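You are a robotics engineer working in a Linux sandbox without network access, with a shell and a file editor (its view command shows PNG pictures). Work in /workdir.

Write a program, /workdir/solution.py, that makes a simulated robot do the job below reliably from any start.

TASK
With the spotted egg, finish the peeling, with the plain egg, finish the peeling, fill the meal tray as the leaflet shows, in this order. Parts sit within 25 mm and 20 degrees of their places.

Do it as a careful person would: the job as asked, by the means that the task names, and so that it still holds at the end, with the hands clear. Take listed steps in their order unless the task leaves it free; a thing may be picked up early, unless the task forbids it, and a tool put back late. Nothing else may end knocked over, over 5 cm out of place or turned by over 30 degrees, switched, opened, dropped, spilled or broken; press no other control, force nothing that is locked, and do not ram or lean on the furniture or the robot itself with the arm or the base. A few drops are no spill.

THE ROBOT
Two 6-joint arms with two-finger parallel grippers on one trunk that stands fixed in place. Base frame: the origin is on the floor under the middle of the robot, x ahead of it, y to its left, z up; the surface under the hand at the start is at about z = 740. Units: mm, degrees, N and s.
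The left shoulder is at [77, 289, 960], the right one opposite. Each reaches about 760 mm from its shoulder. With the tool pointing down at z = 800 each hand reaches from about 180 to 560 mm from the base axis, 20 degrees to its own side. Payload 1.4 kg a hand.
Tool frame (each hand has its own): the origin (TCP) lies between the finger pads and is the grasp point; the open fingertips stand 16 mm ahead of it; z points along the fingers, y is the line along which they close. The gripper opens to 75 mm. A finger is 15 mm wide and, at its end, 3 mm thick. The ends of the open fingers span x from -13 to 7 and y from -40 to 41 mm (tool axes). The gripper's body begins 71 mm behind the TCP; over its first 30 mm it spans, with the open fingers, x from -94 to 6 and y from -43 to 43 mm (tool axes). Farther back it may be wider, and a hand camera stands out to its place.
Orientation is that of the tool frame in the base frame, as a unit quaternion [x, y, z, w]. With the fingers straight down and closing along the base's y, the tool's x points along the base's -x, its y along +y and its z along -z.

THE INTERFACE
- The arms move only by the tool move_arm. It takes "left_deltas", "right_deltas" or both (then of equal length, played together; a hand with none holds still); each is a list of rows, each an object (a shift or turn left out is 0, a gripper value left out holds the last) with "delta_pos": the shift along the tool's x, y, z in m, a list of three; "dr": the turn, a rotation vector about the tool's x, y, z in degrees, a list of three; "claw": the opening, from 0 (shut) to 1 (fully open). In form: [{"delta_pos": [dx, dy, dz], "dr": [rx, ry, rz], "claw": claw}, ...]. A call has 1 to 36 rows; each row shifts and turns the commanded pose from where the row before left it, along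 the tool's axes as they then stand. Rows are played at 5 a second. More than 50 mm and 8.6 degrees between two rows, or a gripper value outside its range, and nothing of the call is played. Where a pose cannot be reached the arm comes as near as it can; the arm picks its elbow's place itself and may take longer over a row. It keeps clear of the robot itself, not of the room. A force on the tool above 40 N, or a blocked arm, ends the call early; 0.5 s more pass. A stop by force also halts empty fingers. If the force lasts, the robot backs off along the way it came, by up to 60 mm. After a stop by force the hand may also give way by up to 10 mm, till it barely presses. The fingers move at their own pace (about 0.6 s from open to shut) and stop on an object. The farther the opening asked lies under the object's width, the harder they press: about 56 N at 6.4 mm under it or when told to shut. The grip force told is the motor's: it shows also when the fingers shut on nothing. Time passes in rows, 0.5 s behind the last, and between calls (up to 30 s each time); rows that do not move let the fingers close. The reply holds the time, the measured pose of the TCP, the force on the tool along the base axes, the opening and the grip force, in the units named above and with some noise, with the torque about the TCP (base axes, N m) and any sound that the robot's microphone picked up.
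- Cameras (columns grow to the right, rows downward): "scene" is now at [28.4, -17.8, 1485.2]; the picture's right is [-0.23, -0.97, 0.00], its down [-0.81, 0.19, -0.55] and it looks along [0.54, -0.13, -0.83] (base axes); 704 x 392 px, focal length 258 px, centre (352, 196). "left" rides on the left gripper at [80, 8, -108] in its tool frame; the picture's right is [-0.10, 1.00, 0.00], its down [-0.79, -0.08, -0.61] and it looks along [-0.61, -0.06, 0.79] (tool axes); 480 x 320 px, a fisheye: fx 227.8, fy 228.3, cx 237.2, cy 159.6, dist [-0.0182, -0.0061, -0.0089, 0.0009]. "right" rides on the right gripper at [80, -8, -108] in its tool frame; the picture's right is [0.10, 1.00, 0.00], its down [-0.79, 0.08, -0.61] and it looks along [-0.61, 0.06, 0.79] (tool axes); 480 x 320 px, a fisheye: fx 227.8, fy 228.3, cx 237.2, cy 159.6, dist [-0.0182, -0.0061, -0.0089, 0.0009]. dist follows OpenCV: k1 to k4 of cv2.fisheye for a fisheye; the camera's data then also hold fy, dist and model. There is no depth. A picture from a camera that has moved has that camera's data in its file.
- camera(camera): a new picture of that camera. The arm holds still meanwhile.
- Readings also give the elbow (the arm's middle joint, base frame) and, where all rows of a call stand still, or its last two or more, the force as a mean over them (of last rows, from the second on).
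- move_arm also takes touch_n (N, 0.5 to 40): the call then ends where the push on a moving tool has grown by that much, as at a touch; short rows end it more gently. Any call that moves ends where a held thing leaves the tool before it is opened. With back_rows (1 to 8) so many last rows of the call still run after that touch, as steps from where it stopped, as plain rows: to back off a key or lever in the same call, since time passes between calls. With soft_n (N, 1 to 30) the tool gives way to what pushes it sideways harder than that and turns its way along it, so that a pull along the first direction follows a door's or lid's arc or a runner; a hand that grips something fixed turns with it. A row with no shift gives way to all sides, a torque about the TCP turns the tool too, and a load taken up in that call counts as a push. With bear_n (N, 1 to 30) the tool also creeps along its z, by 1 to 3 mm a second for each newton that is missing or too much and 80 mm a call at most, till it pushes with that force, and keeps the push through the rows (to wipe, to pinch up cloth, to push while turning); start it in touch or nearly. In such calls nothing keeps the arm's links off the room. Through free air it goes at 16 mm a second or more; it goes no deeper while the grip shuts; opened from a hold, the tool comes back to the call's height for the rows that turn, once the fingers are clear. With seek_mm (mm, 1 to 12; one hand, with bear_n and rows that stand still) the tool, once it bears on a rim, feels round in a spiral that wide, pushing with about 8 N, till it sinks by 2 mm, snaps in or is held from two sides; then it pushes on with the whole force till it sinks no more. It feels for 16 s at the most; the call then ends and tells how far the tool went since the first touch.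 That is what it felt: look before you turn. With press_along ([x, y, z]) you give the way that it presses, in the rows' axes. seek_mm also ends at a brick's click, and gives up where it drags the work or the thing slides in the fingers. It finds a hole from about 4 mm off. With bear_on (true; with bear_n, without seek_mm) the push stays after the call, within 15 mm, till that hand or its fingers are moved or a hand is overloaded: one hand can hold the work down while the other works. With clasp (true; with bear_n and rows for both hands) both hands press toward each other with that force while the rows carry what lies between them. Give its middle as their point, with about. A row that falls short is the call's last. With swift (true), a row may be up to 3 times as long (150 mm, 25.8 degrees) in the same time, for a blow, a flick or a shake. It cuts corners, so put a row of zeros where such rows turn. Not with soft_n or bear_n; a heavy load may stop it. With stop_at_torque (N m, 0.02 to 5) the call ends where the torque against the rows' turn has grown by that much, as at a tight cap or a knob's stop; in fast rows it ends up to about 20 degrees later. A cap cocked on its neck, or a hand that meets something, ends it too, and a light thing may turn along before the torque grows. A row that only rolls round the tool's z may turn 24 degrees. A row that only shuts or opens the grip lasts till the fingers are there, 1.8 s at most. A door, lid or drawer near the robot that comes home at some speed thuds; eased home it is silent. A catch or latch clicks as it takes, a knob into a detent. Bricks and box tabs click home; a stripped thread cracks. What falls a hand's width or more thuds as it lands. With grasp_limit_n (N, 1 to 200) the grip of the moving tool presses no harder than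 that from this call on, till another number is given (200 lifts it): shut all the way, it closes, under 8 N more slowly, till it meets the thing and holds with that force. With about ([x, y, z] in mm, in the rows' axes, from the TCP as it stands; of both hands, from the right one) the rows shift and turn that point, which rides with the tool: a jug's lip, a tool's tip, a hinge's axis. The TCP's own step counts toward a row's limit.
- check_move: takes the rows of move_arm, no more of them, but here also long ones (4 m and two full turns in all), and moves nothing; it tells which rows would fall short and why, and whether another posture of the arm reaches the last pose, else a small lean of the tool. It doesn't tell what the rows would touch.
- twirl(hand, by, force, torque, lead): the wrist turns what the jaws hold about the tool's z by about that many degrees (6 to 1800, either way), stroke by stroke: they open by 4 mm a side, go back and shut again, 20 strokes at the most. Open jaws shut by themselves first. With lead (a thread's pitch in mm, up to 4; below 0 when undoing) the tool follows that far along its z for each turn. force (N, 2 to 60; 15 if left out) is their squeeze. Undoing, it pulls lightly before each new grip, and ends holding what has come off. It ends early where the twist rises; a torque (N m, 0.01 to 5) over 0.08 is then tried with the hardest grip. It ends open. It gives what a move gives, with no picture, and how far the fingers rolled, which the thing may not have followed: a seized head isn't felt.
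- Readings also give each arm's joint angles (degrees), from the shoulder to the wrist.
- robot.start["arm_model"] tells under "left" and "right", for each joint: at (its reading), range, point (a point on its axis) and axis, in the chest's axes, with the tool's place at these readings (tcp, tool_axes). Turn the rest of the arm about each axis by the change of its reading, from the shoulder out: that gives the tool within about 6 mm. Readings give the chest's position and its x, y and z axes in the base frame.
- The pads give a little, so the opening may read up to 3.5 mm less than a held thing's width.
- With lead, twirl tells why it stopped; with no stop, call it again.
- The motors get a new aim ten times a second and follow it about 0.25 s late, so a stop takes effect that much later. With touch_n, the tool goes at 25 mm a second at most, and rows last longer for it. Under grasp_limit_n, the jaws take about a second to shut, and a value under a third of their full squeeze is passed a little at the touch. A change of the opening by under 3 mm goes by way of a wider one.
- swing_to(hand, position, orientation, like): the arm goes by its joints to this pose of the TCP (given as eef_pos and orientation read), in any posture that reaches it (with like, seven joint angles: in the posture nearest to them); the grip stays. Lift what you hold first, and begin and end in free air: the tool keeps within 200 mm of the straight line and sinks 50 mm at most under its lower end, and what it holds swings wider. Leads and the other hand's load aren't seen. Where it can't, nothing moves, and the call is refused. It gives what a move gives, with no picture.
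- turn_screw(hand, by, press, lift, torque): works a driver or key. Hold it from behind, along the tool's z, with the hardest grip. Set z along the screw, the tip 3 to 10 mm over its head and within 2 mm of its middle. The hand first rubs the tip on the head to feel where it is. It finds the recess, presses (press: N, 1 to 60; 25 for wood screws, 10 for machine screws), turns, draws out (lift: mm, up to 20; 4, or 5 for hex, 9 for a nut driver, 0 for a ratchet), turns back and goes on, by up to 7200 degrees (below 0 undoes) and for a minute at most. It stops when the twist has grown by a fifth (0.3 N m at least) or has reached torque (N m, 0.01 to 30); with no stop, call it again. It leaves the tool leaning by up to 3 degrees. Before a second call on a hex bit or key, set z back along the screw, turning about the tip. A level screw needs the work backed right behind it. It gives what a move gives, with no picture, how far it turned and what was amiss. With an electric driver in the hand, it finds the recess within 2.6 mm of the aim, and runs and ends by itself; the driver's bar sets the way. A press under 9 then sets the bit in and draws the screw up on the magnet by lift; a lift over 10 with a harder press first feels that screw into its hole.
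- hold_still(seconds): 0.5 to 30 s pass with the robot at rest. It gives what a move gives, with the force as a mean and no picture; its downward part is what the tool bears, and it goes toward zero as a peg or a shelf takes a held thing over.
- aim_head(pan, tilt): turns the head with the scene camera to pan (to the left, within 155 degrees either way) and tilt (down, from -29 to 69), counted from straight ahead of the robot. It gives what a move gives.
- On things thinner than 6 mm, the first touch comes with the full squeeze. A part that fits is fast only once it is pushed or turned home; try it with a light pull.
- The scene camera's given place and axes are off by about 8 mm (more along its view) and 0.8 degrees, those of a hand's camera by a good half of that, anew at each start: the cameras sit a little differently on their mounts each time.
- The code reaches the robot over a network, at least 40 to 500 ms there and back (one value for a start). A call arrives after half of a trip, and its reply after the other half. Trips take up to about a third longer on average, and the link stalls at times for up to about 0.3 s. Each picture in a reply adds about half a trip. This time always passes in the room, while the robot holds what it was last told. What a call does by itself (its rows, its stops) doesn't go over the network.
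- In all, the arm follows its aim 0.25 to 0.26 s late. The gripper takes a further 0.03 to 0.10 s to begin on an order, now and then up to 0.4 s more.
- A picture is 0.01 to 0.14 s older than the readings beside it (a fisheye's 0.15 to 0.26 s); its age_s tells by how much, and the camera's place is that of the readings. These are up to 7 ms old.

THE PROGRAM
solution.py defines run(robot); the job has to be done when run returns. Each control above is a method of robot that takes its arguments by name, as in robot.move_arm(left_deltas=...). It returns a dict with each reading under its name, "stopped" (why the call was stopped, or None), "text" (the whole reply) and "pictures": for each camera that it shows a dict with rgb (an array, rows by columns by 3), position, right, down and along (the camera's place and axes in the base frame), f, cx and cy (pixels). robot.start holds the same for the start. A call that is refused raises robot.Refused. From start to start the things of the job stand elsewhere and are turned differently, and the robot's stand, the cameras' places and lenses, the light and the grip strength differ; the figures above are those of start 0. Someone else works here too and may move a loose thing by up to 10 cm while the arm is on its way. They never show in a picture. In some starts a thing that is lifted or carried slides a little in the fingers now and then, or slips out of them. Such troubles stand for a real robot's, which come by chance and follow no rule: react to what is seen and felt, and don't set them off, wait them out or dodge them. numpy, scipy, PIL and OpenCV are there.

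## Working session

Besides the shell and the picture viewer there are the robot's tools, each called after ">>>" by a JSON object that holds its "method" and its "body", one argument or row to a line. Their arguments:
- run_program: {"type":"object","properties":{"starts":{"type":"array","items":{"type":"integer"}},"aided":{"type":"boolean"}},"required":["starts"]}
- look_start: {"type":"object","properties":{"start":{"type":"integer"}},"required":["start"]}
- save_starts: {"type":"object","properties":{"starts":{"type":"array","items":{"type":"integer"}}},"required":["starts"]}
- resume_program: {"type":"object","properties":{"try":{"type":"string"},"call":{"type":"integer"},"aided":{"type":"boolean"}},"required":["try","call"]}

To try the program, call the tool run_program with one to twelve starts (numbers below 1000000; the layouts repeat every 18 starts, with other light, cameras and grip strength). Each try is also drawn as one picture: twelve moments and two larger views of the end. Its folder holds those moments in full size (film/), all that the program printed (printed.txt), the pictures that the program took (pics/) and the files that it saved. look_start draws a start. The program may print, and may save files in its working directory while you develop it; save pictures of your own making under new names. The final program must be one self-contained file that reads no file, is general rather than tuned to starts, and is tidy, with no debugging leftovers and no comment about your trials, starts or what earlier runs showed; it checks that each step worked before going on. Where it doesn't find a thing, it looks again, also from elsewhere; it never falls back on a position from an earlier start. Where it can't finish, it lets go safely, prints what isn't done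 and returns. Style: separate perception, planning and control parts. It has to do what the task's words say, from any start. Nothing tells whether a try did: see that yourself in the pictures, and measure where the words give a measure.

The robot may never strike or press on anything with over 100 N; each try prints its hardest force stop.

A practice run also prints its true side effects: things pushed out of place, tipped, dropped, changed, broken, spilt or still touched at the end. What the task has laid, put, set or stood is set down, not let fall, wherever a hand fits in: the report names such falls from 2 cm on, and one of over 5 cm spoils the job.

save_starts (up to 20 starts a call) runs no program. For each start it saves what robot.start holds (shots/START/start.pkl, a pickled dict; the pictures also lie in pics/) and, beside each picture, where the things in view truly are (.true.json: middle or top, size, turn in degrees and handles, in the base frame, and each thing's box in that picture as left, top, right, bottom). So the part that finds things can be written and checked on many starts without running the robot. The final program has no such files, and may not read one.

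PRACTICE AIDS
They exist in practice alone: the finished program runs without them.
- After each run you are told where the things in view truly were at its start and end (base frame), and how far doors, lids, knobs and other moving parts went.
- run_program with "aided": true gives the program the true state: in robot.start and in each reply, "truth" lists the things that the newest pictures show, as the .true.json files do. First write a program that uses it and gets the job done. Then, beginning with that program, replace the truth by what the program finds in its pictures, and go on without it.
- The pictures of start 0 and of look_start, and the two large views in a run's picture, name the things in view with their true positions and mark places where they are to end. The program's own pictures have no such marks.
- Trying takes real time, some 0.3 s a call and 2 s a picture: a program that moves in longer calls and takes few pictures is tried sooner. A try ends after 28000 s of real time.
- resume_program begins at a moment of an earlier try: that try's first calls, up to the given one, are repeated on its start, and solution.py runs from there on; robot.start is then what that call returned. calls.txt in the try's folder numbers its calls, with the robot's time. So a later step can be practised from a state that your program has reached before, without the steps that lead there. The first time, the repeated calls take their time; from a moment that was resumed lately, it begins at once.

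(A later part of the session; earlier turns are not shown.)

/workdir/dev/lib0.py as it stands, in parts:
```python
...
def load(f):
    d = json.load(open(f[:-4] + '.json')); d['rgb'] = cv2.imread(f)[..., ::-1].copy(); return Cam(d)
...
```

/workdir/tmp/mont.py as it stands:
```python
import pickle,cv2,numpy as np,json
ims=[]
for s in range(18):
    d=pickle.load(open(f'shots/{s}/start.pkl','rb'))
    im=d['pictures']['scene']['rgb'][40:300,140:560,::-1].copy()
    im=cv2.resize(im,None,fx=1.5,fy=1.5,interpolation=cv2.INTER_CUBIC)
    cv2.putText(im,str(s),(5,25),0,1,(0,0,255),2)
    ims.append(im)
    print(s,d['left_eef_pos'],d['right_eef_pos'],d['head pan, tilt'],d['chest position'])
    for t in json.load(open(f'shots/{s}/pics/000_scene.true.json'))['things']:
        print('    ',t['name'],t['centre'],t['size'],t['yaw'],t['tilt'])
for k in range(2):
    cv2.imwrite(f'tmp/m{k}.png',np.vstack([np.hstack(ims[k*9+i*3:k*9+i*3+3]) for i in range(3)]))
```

View /workdir/tmp/b.png

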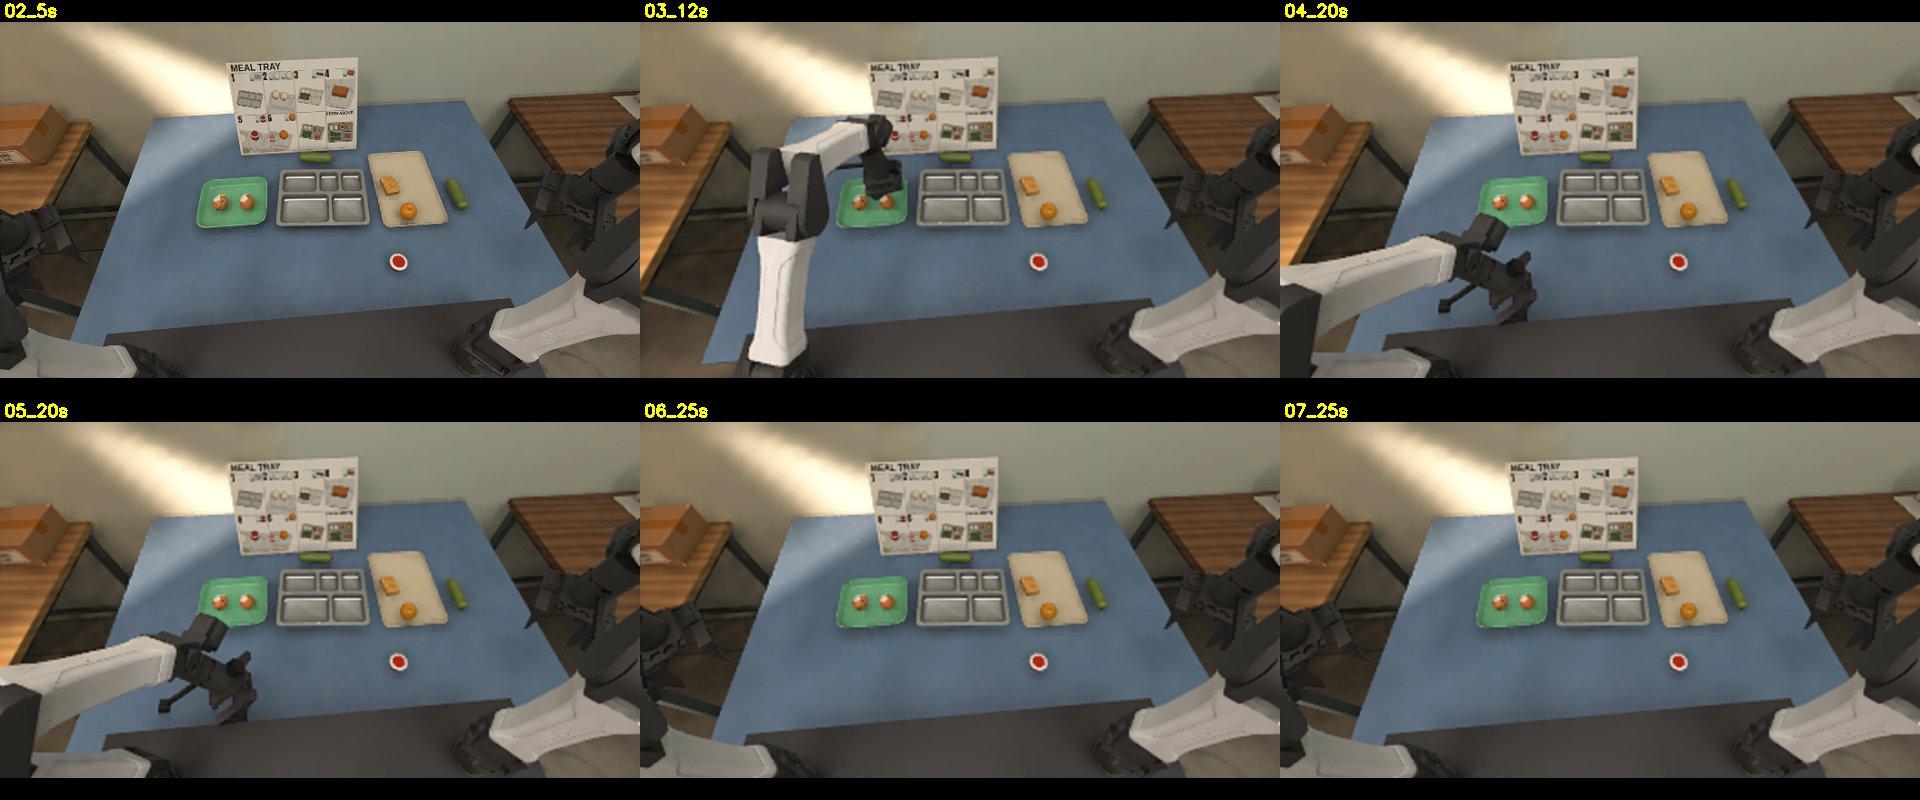

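```bash
cd /workdir; ls; ls dev runs; cat dev/lib0.py
```

```text
dev
pics
runs
shots
solution.py
start0
tmp
dev:
boxpose.py
e1.py
e2.py
e3.py
e4.py
e5.py
e6.py
kin.py
lib0.py
mont.py

runs:
002_start1
003_start0
004_start0
005_start0
006_start0
007_start0
008_start0
009_start0
010_start0
011_start1
012_start1
012_start13
012_start17
012_start2
012_start3
012_start5
import numpy as np, cv2, pickle, json, time
from scipy.spatial.transform import Rotation as Rot
np.set_printoptions(precision=1, suppress=True, linewidth=160)
A = np.array
def unit(v):
    v = np.asarray(v, float); return v / np.linalg.norm(v)
def rz(a): return Rot.from_euler('z', a, degrees=True).as_matrix()
def ry(a): return Rot.from_euler('y', a, degrees=True).as_matrix()
def rx(a): return Rot.from_euler('x', a, degrees=True).as_matrix()
DOWN = np.diag([-1., 1., -1.])
def tool(yaw=0, pitch=0, roll=0):
    """pitch>0: fingers lean forward (away from the robot)"""
    return rz(yaw) @ ry(-pitch) @ DOWN @ rz(roll)
class Bot:
    def __init__(s, robot):
        s.r = robot; s.last = robot.start; s.cmd = {}; s.log = []
        for h in ('left', 'right'):
            s.cmd[h] = s.pose(h)
    def pose(s, h):
        return A(s.last[h + '_eef_pos'], float), Rot.from_quat(s.last[h + '_orientation']).as_matrix()
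    def rows(s, h, p, R, n=None, step=40, astep=7.5, claw=None, frm=None):
        p0, R0 = frm or s.cmd[h]
        rv = Rot.from_matrix(R0.T @ R).as_rotvec(degrees=True)
        if n is None:
            n = max(1, int(np.ceil(np.linalg.norm(p - p0) / step)), int(np.ceil(np.linalg.norm(rv) / astep)))
        out = []; Rc = R0
        for i in range(n):
            row = {'delta_pos': (Rc.T @ (p - p0) / n / 1000).tolist(), 'dr': (rv / n).tolist()}
            if claw is not None: row['claw'] = claw
            out.append(row); Rc = Rc @ Rot.from_rotvec(rv / n, degrees=True).as_matrix()
        return out
    def go(s, h, p, R, quiet=False, step=40, astep=7.5, claw=None, n=None, hold=0, **kw):
        p = A(p, float)
        if margin(h, p, R) < 1: print('UNREACHABLE', h, p, ik(h, p, R)); return None
        rows = s.rows(h, p, R, n=n, step=step, astep=astep, claw=claw) + [{}] * hold
        for i in range(0, len(rows), 36):
            s.last = s.r.move_arm(**{h + '_deltas': rows[i:i + 36]}, **kw)
            if s.last['stopped']: break
        s.cmd[h] = (p, R)
        if not quiet or s.last['stopped']: s.tell(h)
        if 'now the measured' in s.last['text']: s.cmd[h] = s.pose(h)
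        return s.last
    def tell(s, h):
        p, R = s.cmd[h]; q, Q = s.pose(h)
        print('t %.1f' % s.last['t'], h, 'cmd', p, 'err', q - p, 'rot', Rot.from_matrix(Q @ R.T).as_rotvec(degrees=True), 'F', s.last[h + '_ft_force'], 'op', s.last[h + '_opening'], s.last[h + '_grasp_force'], 'stop', s.last['stopped'])
        extra(s.last)
    def pic(s, c):
        s.last = {**s.last, **s.r.camera(camera=c)}
        return s.last['pictures'][c]
SIDE = {'left': 1, 'right': -1}
LIM = A([[-148, 173], [-88, 118], [2, 175], [-88, 88], [2, 178], [-118, 118]], float)
def ik(h, p, R):
    """joints (6), spare reach in mm"""
    sg = SIDE[h]
    W = p - 166.3 * R[:, 2] - 44 * R[:, 0] - A([60, 300 * sg, 960])
    phi = np.arctan2(W[1], W[0])
    e = A([np.cos(phi), np.sin(phi), 0]); n = A([-e[1], e[0], 0])
    z = R[:, 2]
    pit = np.arctan2(z @ e, -z[2])
    d = np.sin(pit) * e + A([0, 0, -np.cos(pit)])
    a5 = np.cos(pit) * e + A([0, 0, np.sin(pit)])
    J = W - 74 * d
    r, zz = J @ e - 20, J[2]
    L1, L2 = 264., np.hypot(245, 60); D = np.hypot(r, zz)
    spare = L1 + L2 - D; D = min(D, L1 + L2 - 1e-6)
    q2 = np.degrees(np.arctan2(r, zz) - np.arccos(np.clip((L1**2 + D**2 - L2**2) / (2 * L1 * D), -1, 1)))
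    q3 = 180 - np.degrees(np.arccos(np.clip((L1**2 + L2**2 - D**2) / (2 * L1 * L2), -1, 1))) + np.degrees(np.arctan2(60, 245))
    q4 = 180 - np.degrees(pit) - q2 - q3
    q5 = 90 + sg * np.degrees(np.arcsin(z @ n))
    x0 = -a5; y0 = np.cross(z, x0)
    q6 = -sg * np.degrees(np.arctan2(R[:, 0] @ y0, R[:, 0] @ x0))
    return A([-sg * np.degrees(phi), q2, q3, q4, q5, q6]), spare
def margin(h, p, R):
    q, spare = ik(h, A(p, float), R)
    return min(spare, (q - LIM[:, 0]).min(), (LIM[:, 1] - q).min())
def azim(h, p): return np.degrees(np.arctan2(p[1] - 300 * SIDE[h], p[0] - 60))
class Cam:
    def __init__(s, d):
        s.rgb = d.get('rgb'); s.p = A(d['position'], float)
        s.R = A([d['right'], d['down'], d['along']], float).T
        s.f = A([d['f'], d.get('fy', d['f'])], float); s.c = A([d['cx'], d['cy']], float)
        s.k = A(d['dist'], float) if d.get('model') == 'fisheye' else None
    def project(s, P):
        Q = (np.asarray(P, float) - s.p) @ s.R
        if s.k is None: return Q[..., :2] / Q[..., 2:] * s.f + s.c
        r = np.linalg.norm(Q[..., :2], axis=-1, keepdims=True) + 1e-9
        th = np.arctan2(r, Q[..., 2:]); t2 = th * th; k = s.k
        return Q[..., :2] / r * th * (1 + t2 * (k[0] + t2 * (k[1] + t2 * (k[2] + t2 * k[3])))) * s.f + s.c
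    def ray(s, uv):
        m = (np.asarray(uv, float) - s.c) / s.f
        if s.k is None:
            Q = np.concatenate([m, np.ones_like(m[..., :1])], -1); Q /= np.linalg.norm(Q, axis=-1, keepdims=True)
        else:
            r = np.linalg.norm(m, axis=-1, keepdims=True) + 1e-9; th = r; k = s.k
            for _ in range(8):
                t2 = th * th; th = r / (1 + t2 * (k[0] + t2 * (k[1] + t2 * (k[2] + t2 * k[3]))))
            Q = np.concatenate([m / r * np.sin(th), np.cos(th)], -1)
        return Q @ s.R.T
    def on_z(s, uv, z):
        d = s.ray(uv); return s.p + d * ((z - s.p[2]) / d[..., 2:])
def load(f):
    d = json.load(open(f[:-4] + '.json')); d['rgb'] = cv2.imread(f)[..., ::-1].copy(); return Cam(d)
KNOWN = ('t:', 'left_', 'right_', 'chest', 'head pan', 'left joints', 'right joints', 'stops so far')
def extra(r):
    x = [l for l in r['text'].split('\n') if not l.startswith(KNOWN)]
    if x: print('   >>', x)
def truth(r, name):
    return next((t for t in r['truth'] if t['name'] == name), None)
def eggs(r):
    print('   ', [(t['name'], t['centre'], t['yaw'], t['tilt']) + tuple(v for k, v in t.items() if k not in ('name', 'centre', 'yaw', 'tilt', 'size', 'box', 'foot_top_z')) for t in r['truth'] if 'egg' in t['name'] or 'shell' in t['name']])

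def lean(h, p, close_yaw, pitch):
    """tool leaning outward by pitch, fingers closing (about) along close_yaw"""
    az = azim(h, p); best = None
    for k in (-360, -180, 0, 180, 360):
        roll = close_yaw - 90 - az + k
        if best is None or abs(roll) < abs(best): best = roll
    return tool(az, pitch, -best)
def frame(close_yaw, lean_y=0, lean_x=0):
    """tool y along close_yaw; lean_y>0 tips the fingers toward tool -x (camera sinks)"""
    return rz(close_yaw - 90) @ ry(-lean_y) @ DOWN @ rx(lean_x)

def pick_frame(h, p, close_yaw, leans=(0, 6, 12, 18, 24), m=6):
    best = None
    for l in leans:
        for cy in (close_yaw, close_yaw + 180):
            az = azim(h, p)
            R = rz(az) @ ry(-l) @ rz(-az) @ frame(cy)
            g = min(margin(h, p, R), margin(h, p + A([0, 0, 55]), R))
            if g > m and (best is None or g > best[0]): best = (g, R)
        if best: return best[1]
```

View /workdir/start0/pics/000_scene.png

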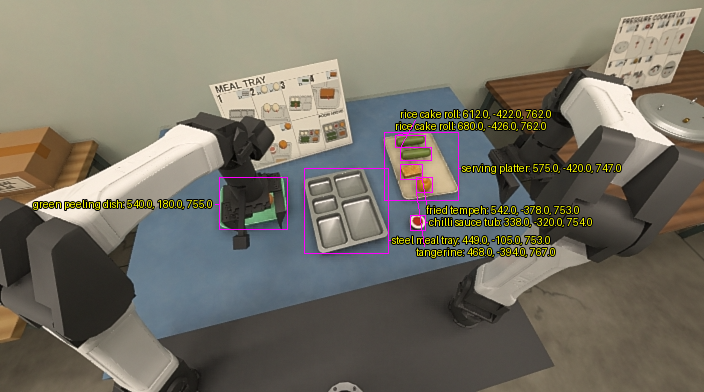

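```bash
cd /workdir; cat dev/e6.py; cat dev/mont.py; ls runs/012_start5/pics | grep png; python -c "
import pickle
d=pickle.load(open('runs/012_start5/log.pkl','rb'))
for t in d['things']: print(t)
for l in d['log']: print(l['tag'],l['cam'], l['pic'].keys() if l is d['log'][0] else '')
"
```

```text
def run(robot):
    b = Bot(robot); log=[]
    T={}
    def shot(c,tag):
        d=b.pic(c)
        for t in b.last['truth']: T[(t['name'],tuple(t['centre']))]=t
        log.append(dict(tag=tag,cam=c,pic=d,read={k:v for k,v in b.last.items() if k not in('pictures','text')}))
    b.go('left',[260,460,980],tool(35,0),quiet=True,step=50)
    b.go('right',[260,-480,980],tool(-35,0),quiet=True,step=50)
    b.last=robot.aim_head(pan=-5,tilt=56); shot('scene','scene')
    find=lambda n:[t for t in T.values() if t['name']==n]
    d=A(find('green peeling dish')[0]['centre']); tr=A(find('steel meal tray')[0]['centre'])
    def view(h,c,z,pit,roll,tag,claw=1,fw=20):
        for p2 in range(pit,60,5):
            R=tool(azim(h,c),p2,roll); p=A([c[0],c[1],z])-R[:,0]*fw
            if margin(h,p,R)>5:
                b.go(h,p,R,quiet=True,hold=2,step=50,astep=8.5,claw=claw); shot(h,tag); return
    view('left',d,900,0,0,'dish')
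    view('left',d,830,10,0,'dish',claw=0)
    view('left',d,830,0,80,'dish',claw=.6)
    view('left',d,830,0,40,'dish')
    view('left',d,830,0,-80,'dish')
    view('left',tr,900,10,-40,'tray')
    view('left',tr,850,10,0,'tray')
    b.go('left',[260,460,980],tool(35,0),quiet=True,step=50)
    view('right',tr,920,0,0,'tray')
    view('right',tr,850,10,70,'tray',claw=0)
    view('right',tr,850,10,-70,'tray',claw=.6)
    view('right',tr,850,35,0,'tray')
    for n in ('rice cake roll','fried tempeh','chilli sauce tub','tangerine'):
        for t in find(n): view('right',A(t['centre']),840,0,0,n)
    pickle.dump(dict(log=log,things=list(T.values())),open('log.pkl','wb'))
import sys,glob,cv2,numpy as np,os
# usage: mont.py out cols scale [crop x0,y0,x1,y1|-] [rot] files...
out,cols,sc,crop,rot=sys.argv[1],int(sys.argv[2]),float(sys.argv[3]),sys.argv[4],int(sys.argv[5])
ims=[]
for f in sys.argv[6:]:
    im=cv2.imread(f)
    if crop!='-':
        a=list(map(int,crop.split(','))); im=im[a[1]:a[3],a[0]:a[2]]
    if rot and 'scene' not in f: im=im[::-1,::-1]
    im=cv2.resize(im,None,fx=sc,fy=sc,interpolation=cv2.INTER_CUBIC)
    cv2.putText(im,os.path.basename(f)[:-4],(4,16),0,0.55,(0,255,255),2); ims.append(im)
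H=max(i.shape[0] for i in ims);W=max(i.shape[1] for i in ims)
ims=[cv2.copyMakeBorder(i,0,H-i.shape[0],0,W-i.shape[1],0) for i in ims]
while len(ims)%cols: ims.append(ims[0]*0)
cv2.imwrite(out,np.vstack([np.hstack(ims[i:i+cols]) for i in range(0,len(ims),cols)]))
000_left.png
000_right.png
000_scene.png
004_scene.png
006_left.png
008_left.png
011_left.png
013_left.png
016_left.png
018_left.png
021_left.png
025_right.png
027_right.png
030_right.png
032_right.png
035_right.png
037_right.png
039_right.png
042_right.png
044_right.png
{'name': 'spotted egg', 'centre': [540.0, 320.0, 765.0], 'size': [57.0, 44.0, 45.0], 'yaw': -16.0, 'tilt': 26, 'foot_top_z': [733.0, 798.0]}
{'name': 'plain egg', 'centre': [535.0, 238.0, 765.0], 'size': [57.0, 44.0, 45.0], 'yaw': 9.0, 'tilt': 26, 'foot_top_z': [733.0, 798.0]}
{'name': 'steel meal tray', 'centre': [398.0, 7.0, 753.0], 'size': [280.0, 216.0, 26.0], 'yaw': -82.0, 'tilt': 0, 'foot_top_z': [740.0, 766.0]}
{'name': 'rice cake roll', 'centre': [670.0, -275.0, 762.0], 'size': [118.0, 37.0, 35.0], 'yaw': -90.0, 'tilt': 0, 'foot_top_z': [744.0, 779.0]}
{'name': 'rice cake roll', 'centre': [602.0, -275.0, 762.0], 'size': [118.0, 37.0, 35.0], 'yaw': -90.0, 'tilt': 0, 'foot_top_z': [744.0, 779.0]}
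{'name': 'fried tempeh', 'centre': [377.0, -289.0, 749.0], 'size': [68.0, 44.0, 19.0], 'yaw': -62.0, 'tilt': 0, 'foot_top_z': [740.0, 759.0]}
{'name': 'chilli sauce tub', 'centre': [512.0, -445.0, 754.0], 'size': [48.0, 48.0, 29.0], 'yaw': 12.0, 'tilt': 0, 'foot_top_z': [740.0, 769.0]}
{'name': 'tangerine', 'centre': [457.0, -255.0, 767.0], 'size': [52.0, 52.0, 46.0], 'yaw': -90.0, 'tilt': 4, 'foot_top_z': [742.0, 792.0]}
{'name': 'green peeling dish', 'centre': [540.0, 280.0, 755.0], 'size': [210.0, 180.0, 30.0], 'yaw': -90.0, 'tilt': 0, 'foot_top_z': [740.0, 770.0]}
{'name': 'serving platter', 'centre': [565.0, -275.0, 747.0], 'size': [200.0, 300.0, 14.0], 'yaw': -90.0, 'tilt': 0, 'foot_top_z': [740.0, 754.0]}
{'name': 'leaflet', 'centre': [835.0, -34.0, 873.0], 'size': [420.0, 193.0, 265.0], 'yaw': -90.0, 'tilt': 0, 'foot_top_z': [740.0, 1005.0]}
scene scene dict_keys(['position', 'right', 'down', 'along', 'f', 'cx', 'cy', 'age_s', 'rgb'])
dish left 
dish left 
dish left 
dish left 
dish left 
tray left 
tray left 
tray right 
tray right 
tray right 
tray right 
rice cake roll right 
rice cake roll right 
fried tempeh right 
chilli sauce tub right 
tangerine right 
```

```bash
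cd /workdir; ls runs/004_start0/pics | grep png; ls tmp; python - <<'E'
import json,glob
for s in range(18):
    T={}
    for f in glob.glob(f'shots/{s}/pics/*.true.json')+glob.glob(f'shots/{s}/*.true.json'):
        d=json.load(open(f))
        d=d if isinstance(d,list) else d.get('things',d)
        for t in d:
            T[(t['name'],tuple(t['centre']))]=t
    print(s,' | '.join('%s %d,%d,%d y%d'%(k[0].split()[-1][:6],*k[1],t['yaw']) for k,t in sorted(T.items()) if 'egg' not in k[0]))
E
```

```text
000_left.png
000_right.png
000_scene.png
003_left.png
006_left.png
007_left.png
008_left.png
010_left.png
012_left.png
015_left.png
017_left.png
019_left.png
021_left.png
024_left.png
026_left.png
030_left.png
032_left.png
a.png
b.png
m0.png
m1.png
mont.py
t.py
0 tub 338,-320,754 y16 | tempeh 542,-378,753 y-88 | dish 540,180,755 y-90 | roll 612,-422,762 y-93 | roll 680,-426,762 y-93 | platte 575,-420,747 y-93 | tray 449,-105,753 y2 | tanger 468,-394,767 y-93
1 tub 525,-377,758 y-90 | tempeh 586,-329,753 y-96 | dish 540,230,755 y-90 | roll 569,-483,758 y22 | roll 672,-114,758 y29 | platte 565,-325,747 y-90 | tray 435,-86,753 y-4 | tanger 457,-305,767 y-90
2 tub 749,-306,754 y28 | tempeh 357,-196,749 y144 | dish 540,280,755 y-90 | roll 499,-442,758 y176 | roll 648,-252,762 y73 | platte 565,-275,747 y-90 | tray 553,-19,753 y176 | tanger 457,-255,767 y-90
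3 tub 499,-360,758 y-86 | tempeh 366,-244,749 y131 | dish 540,280,755 y-90 | roll 574,-303,762 y-102 | roll 674,-292,762 y-92 | platte 569,-289,747 y-92 | tray 446,-9,753 y-171 | tanger 461,-266,767 y-92
4 tub 585,-407,754 y100 | tempeh 530,-235,753 y-85 | dish 540,280,755 y-90 | roll 344,-167,758 y56 | roll 670,-275,762 y-90 | tray 570,-22,753 y7 | tanger 457,-255,767 y-90
5 tub 512,-445,754 y12 | tempeh 377,-289,749 y-62 | dish 540,280,755 y-90 | roll 602,-275,762 y-90 | roll 670,-275,762 y-90 | platte 565,-275,747 y-90 | tray 398,7,753 y-82 | tanger 457,-255,767 y-90
6 tub 585,-303,758 y37 | tempeh 541,-186,753 y-86 | dish 540,330,755 y-90 | roll 323,-267,758 y111 | roll 697,-243,762 y86 | platte 575,-227,747 y-91 | tray 546,57,753 y16 | tanger 467,-204,767 y-91
7 tub 649,-165,754 y160 | tempeh 535,-330,753 y98 | dish 540,230,755 y-90 | roll 310,-277,758 y102 | roll 676,-34,758 y-66 | platte 565,-325,747 y-90 | tray 410,-65,753 y175 | tanger 457,-305,767 y-90
8 tub 485,-324,758 y-93 | tempeh 278,-195,749 y143 | dish 540,280,755 y-90 | roll 602,-275,762 y-90 | roll 797,-292,758 y115 | platte 565,-275,747 y-90 | tray 547,1,753 y-19 | tanger 457,-255,767 y-90
9 tub 674,-45,754 y69 | tempeh 362,-246,749 y88 | dish 540,280,755 y-90 | roll 557,-357,758 y-174 | roll 678,-281,762 y38 | tray 406,12,753 y179 | tanger 468,-225,767 y-85
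10 tub 388,-402,758 y120 | tempeh 640,-85,749 y-62 | dish 540,230,755 y-90 | roll 502,-343,762 y-144 | roll 616,-362,762 y-93 | platte 511,-356,747 y-93 | tray 427,-65,753 y-100 | tanger 404,-329,767 y-93
11 tub 330,-139,754 y-66 | tempeh 333,-311,749 y131 | dish 540,280,755 y-90 | roll 614,-277,762 y-89 | roll 682,-276,762 y-89 | platte 577,-277,747 y-89 | tray 540,-20,753 y4 | tanger 469,-258,767 y-89
12 tub 351,-91,754 y-105 | tempeh 544,-224,753 y-85 | dish 540,280,755 y-90 | roll 603,-432,758 y-7 | roll 653,-253,762 y-79 | platte 579,-264,747 y-90 | tray 574,12,753 y175 | tanger 471,-245,767 y-90
13 tub 702,35,754 y-59 | tempeh 568,-223,753 y-105 | dish 540,280,755 y-90 | roll 538,-335,762 y149 | roll 800,-307,758 y138 | platte 551,-274,747 y-96 | tray 515,12,753 y-90 | tanger 446,-243,767 y-96
14 tub 259,-341,754 y-94 | tempeh 343,-325,749 y175 | dish 540,180,755 y-90 | roll 602,-375,762 y-90 | platte 565,-375,747 y-90 | tray 483,-99,753 y-84 | tanger 457,-355,767 y-90
15 tub 461,-345,758 y83 | tempeh 285,-150,749 y-179 | dish 540,280,755 y-90 | roll 610,-277,762 y-89 | roll 688,-301,762 y-82 | platte 573,-278,747 y-89 | tray 528,5,753 y-87 | tanger 464,-259,767 y-89
16 tub 684,-177,754 y-87 | tempeh 625,-506,749 y179 | dish 540,180,755 y-90 | roll 565,-328,762 y-50 | roll 670,-375,762 y-90 | platte 565,-375,747 y-90 | tray 432,-98,753 y-155 | tanger 457,-355,767 y-90
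17 tub 300,-237,754 y-7 | tempeh 567,-274,753 y-171 | dish 540,230,755 y-90 | roll 514,-480,758 y-177 | roll 708,-41,758 y82 | platte 565,-325,747 y-90 | tray 538,-50,753 y-94 | tanger 457,-305,767 y-90
```

```bash
cd /workdir; python dev/mont.py tmp/a.png 3 1.0 - 1 runs/012_start5/pics/0{06,08,11,13,16,18,21,25,27,30,32,35}_*.png
```

```text
(no output)
```

View /workdir/tmp/a.png

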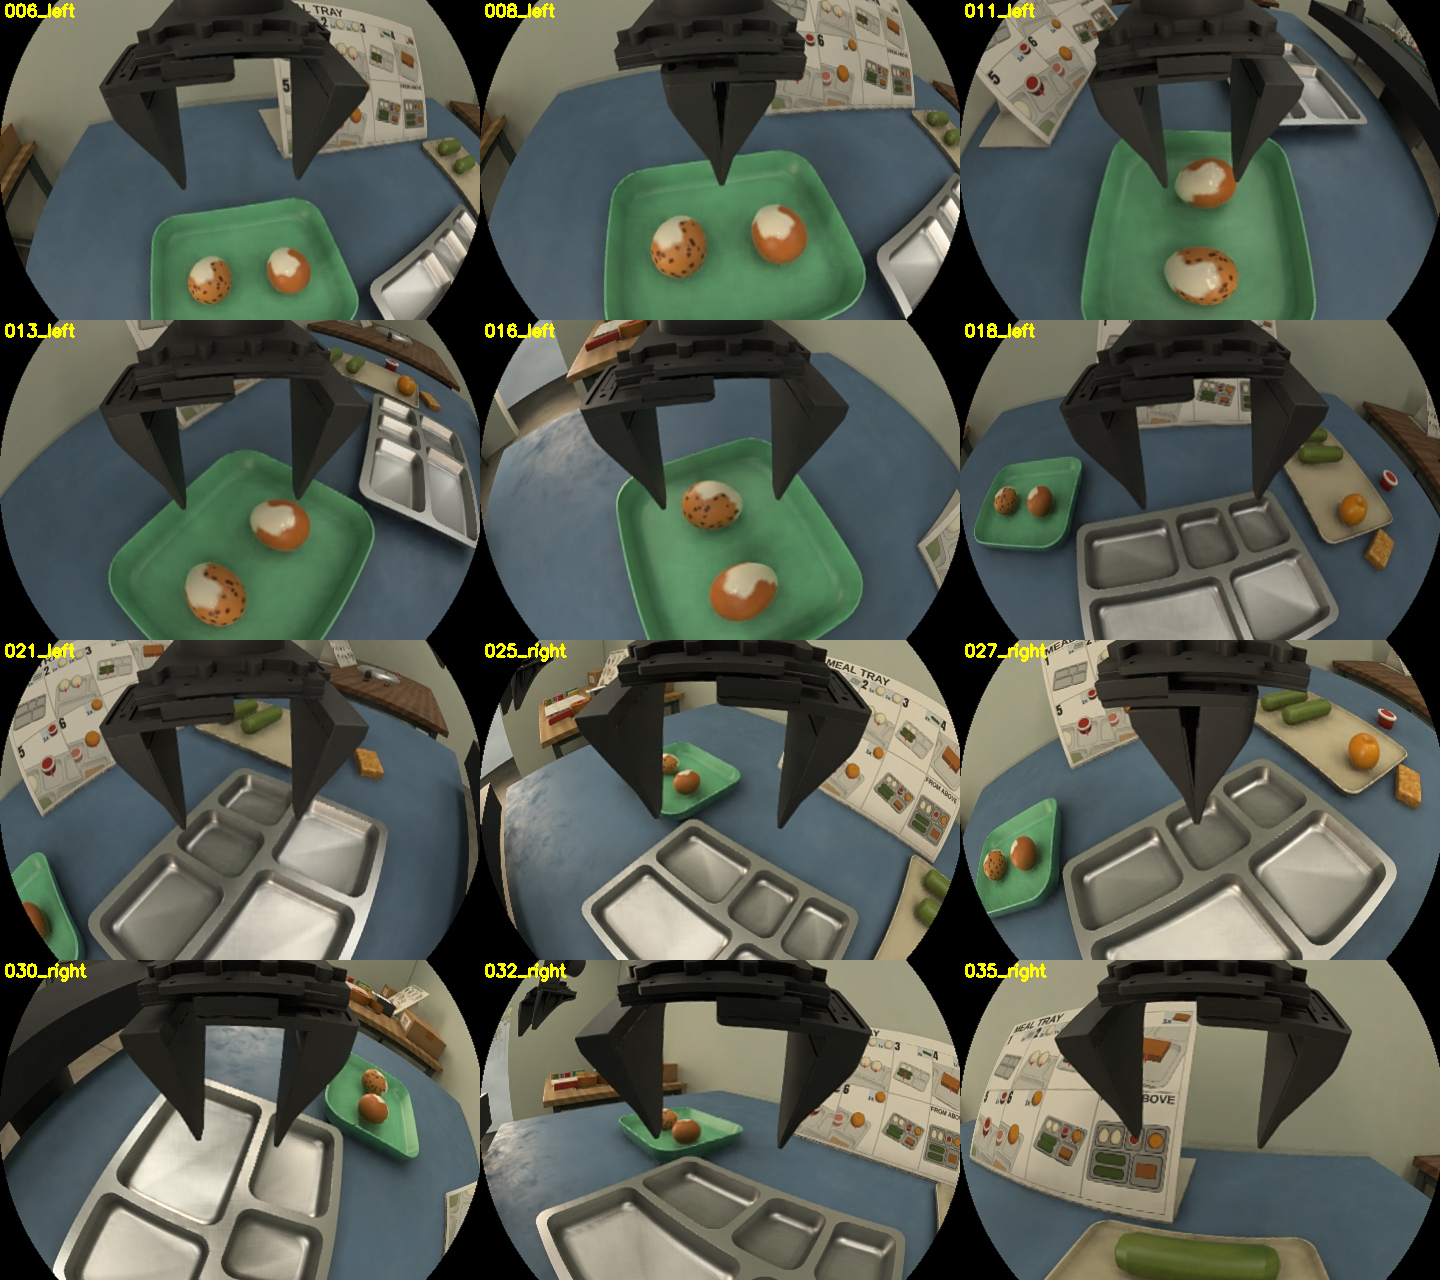

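```bash
cd /workdir; for r in 006_start0 008_start0 009_start0 010_start0; do echo $r $(ls runs/$r/pics | grep png | tr '\n' ' '); done; cat runs/010_start0/printed.txt | cut -c1-250 | tail -40
```

```text
006_start0 000_left.png 000_right.png 000_scene.png 006_left.png 010_left.png 013_left.png 016_left.png 019_left.png 023_left.png 025_left.png 028_left.png 033_left.png 035_left.png 038_left.png 042_left.png 045_left.png 049_left.png
008_start0 000_left.png 000_right.png 000_scene.png 007_left.png 009_left.png 012_left.png 016_left.png 022_left.png 025_left.png 027_left.png 032_left.png 038_left.png 040_left.png 043_left.png 047_left.png 054_left.png 056_left.png 058_left.png 063_left.png 069_left.png 071_left.png 074_left.png 078_left.png 085_left.png 087_left.png 089_left.png 094_left.png
009_start0 000_left.png 000_right.png 000_scene.png 012_left.png 023_left.png 030_left.png 033_left.png 037_left.png 047_left.png 055_left.png 056_left.png 059_left.png 069_left.png 077_left.png 079_left.png 084_left.png 091_left.png 094_left.png 098_left.png 101_left.png
010_start0 087_left.png 090_left.png 101_left.png 111_left.png 121_left.png 131_left.png 141_left.png 147_left.png 152_right.png 156_right.png 160_right.png 165_right.png
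    [('spotted egg', [593.0, 216.0, 765.0], -70.0, 77), ('plain egg', [543.0, 122.0, 765.0], 12.0, 26)]
t 115.9 left cmd [593. 216. 740.] err [10.4  1.  34.2] rot [ 0.2 -2.7  0.4] F [-0.6, -0.1, 5.2] op 43.9 6.7 stop None
    [('spotted egg', [608.0, 220.0, 766.0], -73.0, 90), ('plain egg', [549.0, 125.0, 765.0], 10.0, 26)]
t 129.4 left cmd [608. 220. 741.] err [10.3 -0.3 41.6] rot [ 0.2 -3.   0.1] F [-3.6, 1.0, 8.6] op 42.1 6.6 stop None
UNREACHABLE left [618.3 219.7 820. ] (array([  12.7,   79.1,   13.8,   81.1,   90.5, -100.3]), np.float64(-2.5102054658531188))
    [('spotted egg', [609.0, 207.0, 765.0], -97.0, 77), ('plain egg', [551.0, 128.0, 765.0], 9.0, 26)]
t 141.8 left cmd [609. 207. 740.] err [10.9  0.1 32.7] rot [-0.2 -2.8  0.5] F [-1.2, -0.6, 4.9] op 48.4 4.9 stop None
    [('spotted egg', [630.0, 209.0, 765.0], -95.0, 103), ('plain egg', [558.0, 132.0, 765.0], 6.0, 26)]
t 154.4 left cmd [630. 209. 740.] err [ 7.6 -1.  23.6] rot [-0.1 -1.8 -0. ] F [-1.1, 0.0, 4.6] op 54.7 1.4 stop None
UNREACHABLE left [637.6 208.  820. ] (array([ 8.7, 79.1, 13.8, 63.1, 89.9,  3.8]), np.float64(-0.2693138971638973))
    [('spotted egg', [636.0, 211.0, 765.0], -96.0, 103), ('plain egg', [565.0, 132.0, 765.0], 5.0, 26)]
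t 168.2 left cmd [636. 211. 740.] err [15.5 -2.  28.9] rot [-0.5 -3.9 -0.2] F [-0.8, -0.4, 2.4] op 42.5 4.8 stop None
    [('spotted egg', [646.0, 211.0, 766.0], -98.0, 90), ('plain egg', [572.0, 130.0, 765.0], 6.0, 26)]
t 178.1 left cmd [643.7 211.8 762.5] err [ 5.7 -0.8  9.5] rot [ 0.1 -1.5 -0. ] F [0.3, -0.1, 0.3] op 42.7 6.6 stop None
UNREACHABLE left [646. 211. 866.] (array([ 4. , 74.9, 13.8, 73.3, 88.6, 86.2]), np.float64(-1.3694868022115543))
t 182.0 left cmd [420.  60. 900.] err [ 1.8  0.  -3.1] rot [0.2 0.1 0.6] F [-0.4, 0.3, -0.8] op 42.6 6.3 stop None
t 186.1 right cmd [421.6  62.3 985. ] err [-14.1 -47.8  -3.3] rot [-2.7  5.  -4.4] F [-2.7, -2.2, -0.9] op 74.7 0.1 stop None
   >> ['right hand out of reach, approached as far as the arm can: row 14 (row 14: the arm would meet the other arm; short by 4.0 mm and 1.0 degrees)']
t 190.4 right cmd [421.6  62.3 985. ] err [-12.9 -42.2   0.1] rot [-2.3  4.4 -3.5] F [-1.8, -2.1, -0.3] op 74.7 0.0 stop None
t 194.5 right cmd [421.6  62.3 985. ] err [ 10.1 -63.8  21. ] rot [-2.5 -0.3 -8.2] F [-1.5, -9.6, 4.8] op 74.4 0.1 stop None
t 201.6 right cmd [421.6  62.3 985. ] err [-38.9 -87.8  42.5] rot [-2.1  2.7 -4.3] F [0.8, -0.2, 0.2] op 75.0 0.0 stop None
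   >> ['right hand out of reach, approached as far as the arm can: row 1 (row 1: the arm would meet the other arm; short by 36.0 mm and 0.0 degrees)']
```

```bash
cd /workdir; python dev/mont.py tmp/a.png 4 1.5 110,40,370,240 1 runs/009_start0/pics/0{12,23,30,33,37,47,55,56,59,69,77,79,84,91,94,98}_left.png
```

```text
(no output)
```

View /workdir/tmp/a.png

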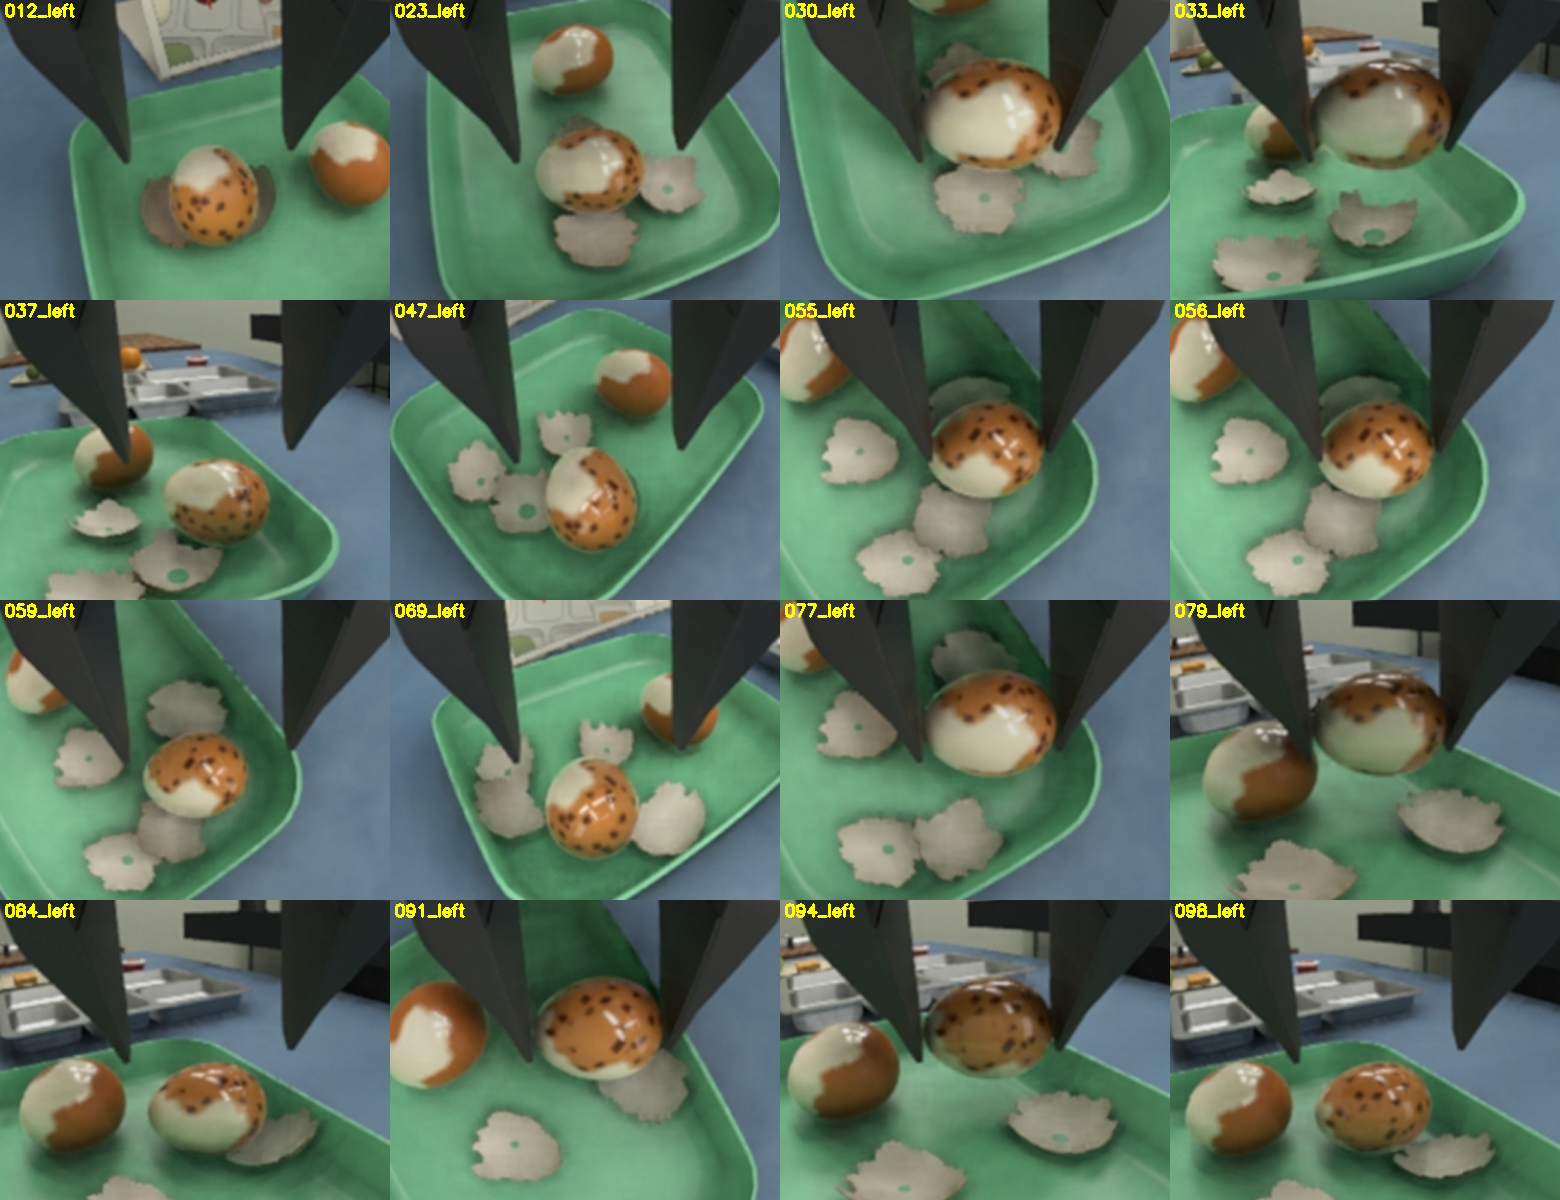

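>>> {"method": "save_starts", "body": {
  "starts": [100,101,102,103,104,105,106,107,108,109,110,111,112,113,114,115,116,117,118,119]
}}

```text
shots/100: start.pkl, pics/000_scene.true.json, pics/000_right.true.json, pics/000_left.true.json
shots/101: start.pkl, pics/000_scene.true.json, pics/000_right.true.json, pics/000_left.true.json
shots/102: start.pkl, pics/000_scene.true.json, pics/000_right.true.json, pics/000_left.true.json
shots/103: start.pkl, pics/000_scene.true.json, pics/000_right.true.json, pics/000_left.true.json
shots/104: start.pkl, pics/000_scene.true.json, pics/000_right.true.json, pics/000_left.true.json
shots/105: start.pkl, pics/000_scene.true.json, pics/000_right.true.json, pics/000_left.true.json
shots/106: start.pkl, pics/000_scene.true.json, pics/000_right.true.json, pics/000_left.true.json
shots/107: start.pkl, pics/000_scene.true.json, pics/000_right.true.json, pics/000_left.true.json
shots/108: start.pkl, pics/000_scene.true.json, pics/000_right.true.json, pics/000_left.true.json
shots/109: start.pkl, pics/000_scene.true.json, pics/000_right.true.json, pics/000_left.true.json
shots/110: start.pkl, pics/000_scene.true.json, pics/000_right.true.json, pics/000_left.true.json
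shots/111: start.pkl, pics/000_scene.true.json, pics/000_right.true.json, pics/000_left.true.json
shots/112: start.pkl, pics/000_scene.true.json, pics/000_right.true.json, pics/000_left.true.json
shots/113: start.pkl, pics/000_scene.true.json, pics/000_right.true.json, pics/000_left.true.json
shots/114: start.pkl, pics/000_scene.true.json, pics/000_right.true.json, pics/000_left.true.json
shots/115: start.pkl, pics/000_scene.true.json, pics/000_right.true.json, pics/000_left.true.json
shots/116: start.pkl, pics/000_scene.true.json, pics/000_right.true.json, pics/000_left.true.json
shots/117: start.pkl, pics/000_scene.true.json, pics/000_right.true.json, pics/000_left.true.json
shots/118: start.pkl, pics/000_scene.true.json, pics/000_right.true.json, pics/000_left.true.json
shots/119: start.pkl, pics/000_scene.true.json, pics/000_right.true.json, pics/000_left.true.json
```

```bash
cd /workdir; python - <<'E'
import cv2,numpy as np
ims=[]
for s in list(range(100,120)):
    im=cv2.imread(f'shots/{s}/pics/000_scene.png')[50:320,150:550].copy()
    cv2.putText(im,str(s),(4,16),0,0.55,(0,255,255),2); ims.append(im)
cv2.imwrite('tmp/a.png',np.vstack([np.hstack(ims[i:i+4]) for i in range(0,20,4)]))
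E
```

```text
(no output)
```

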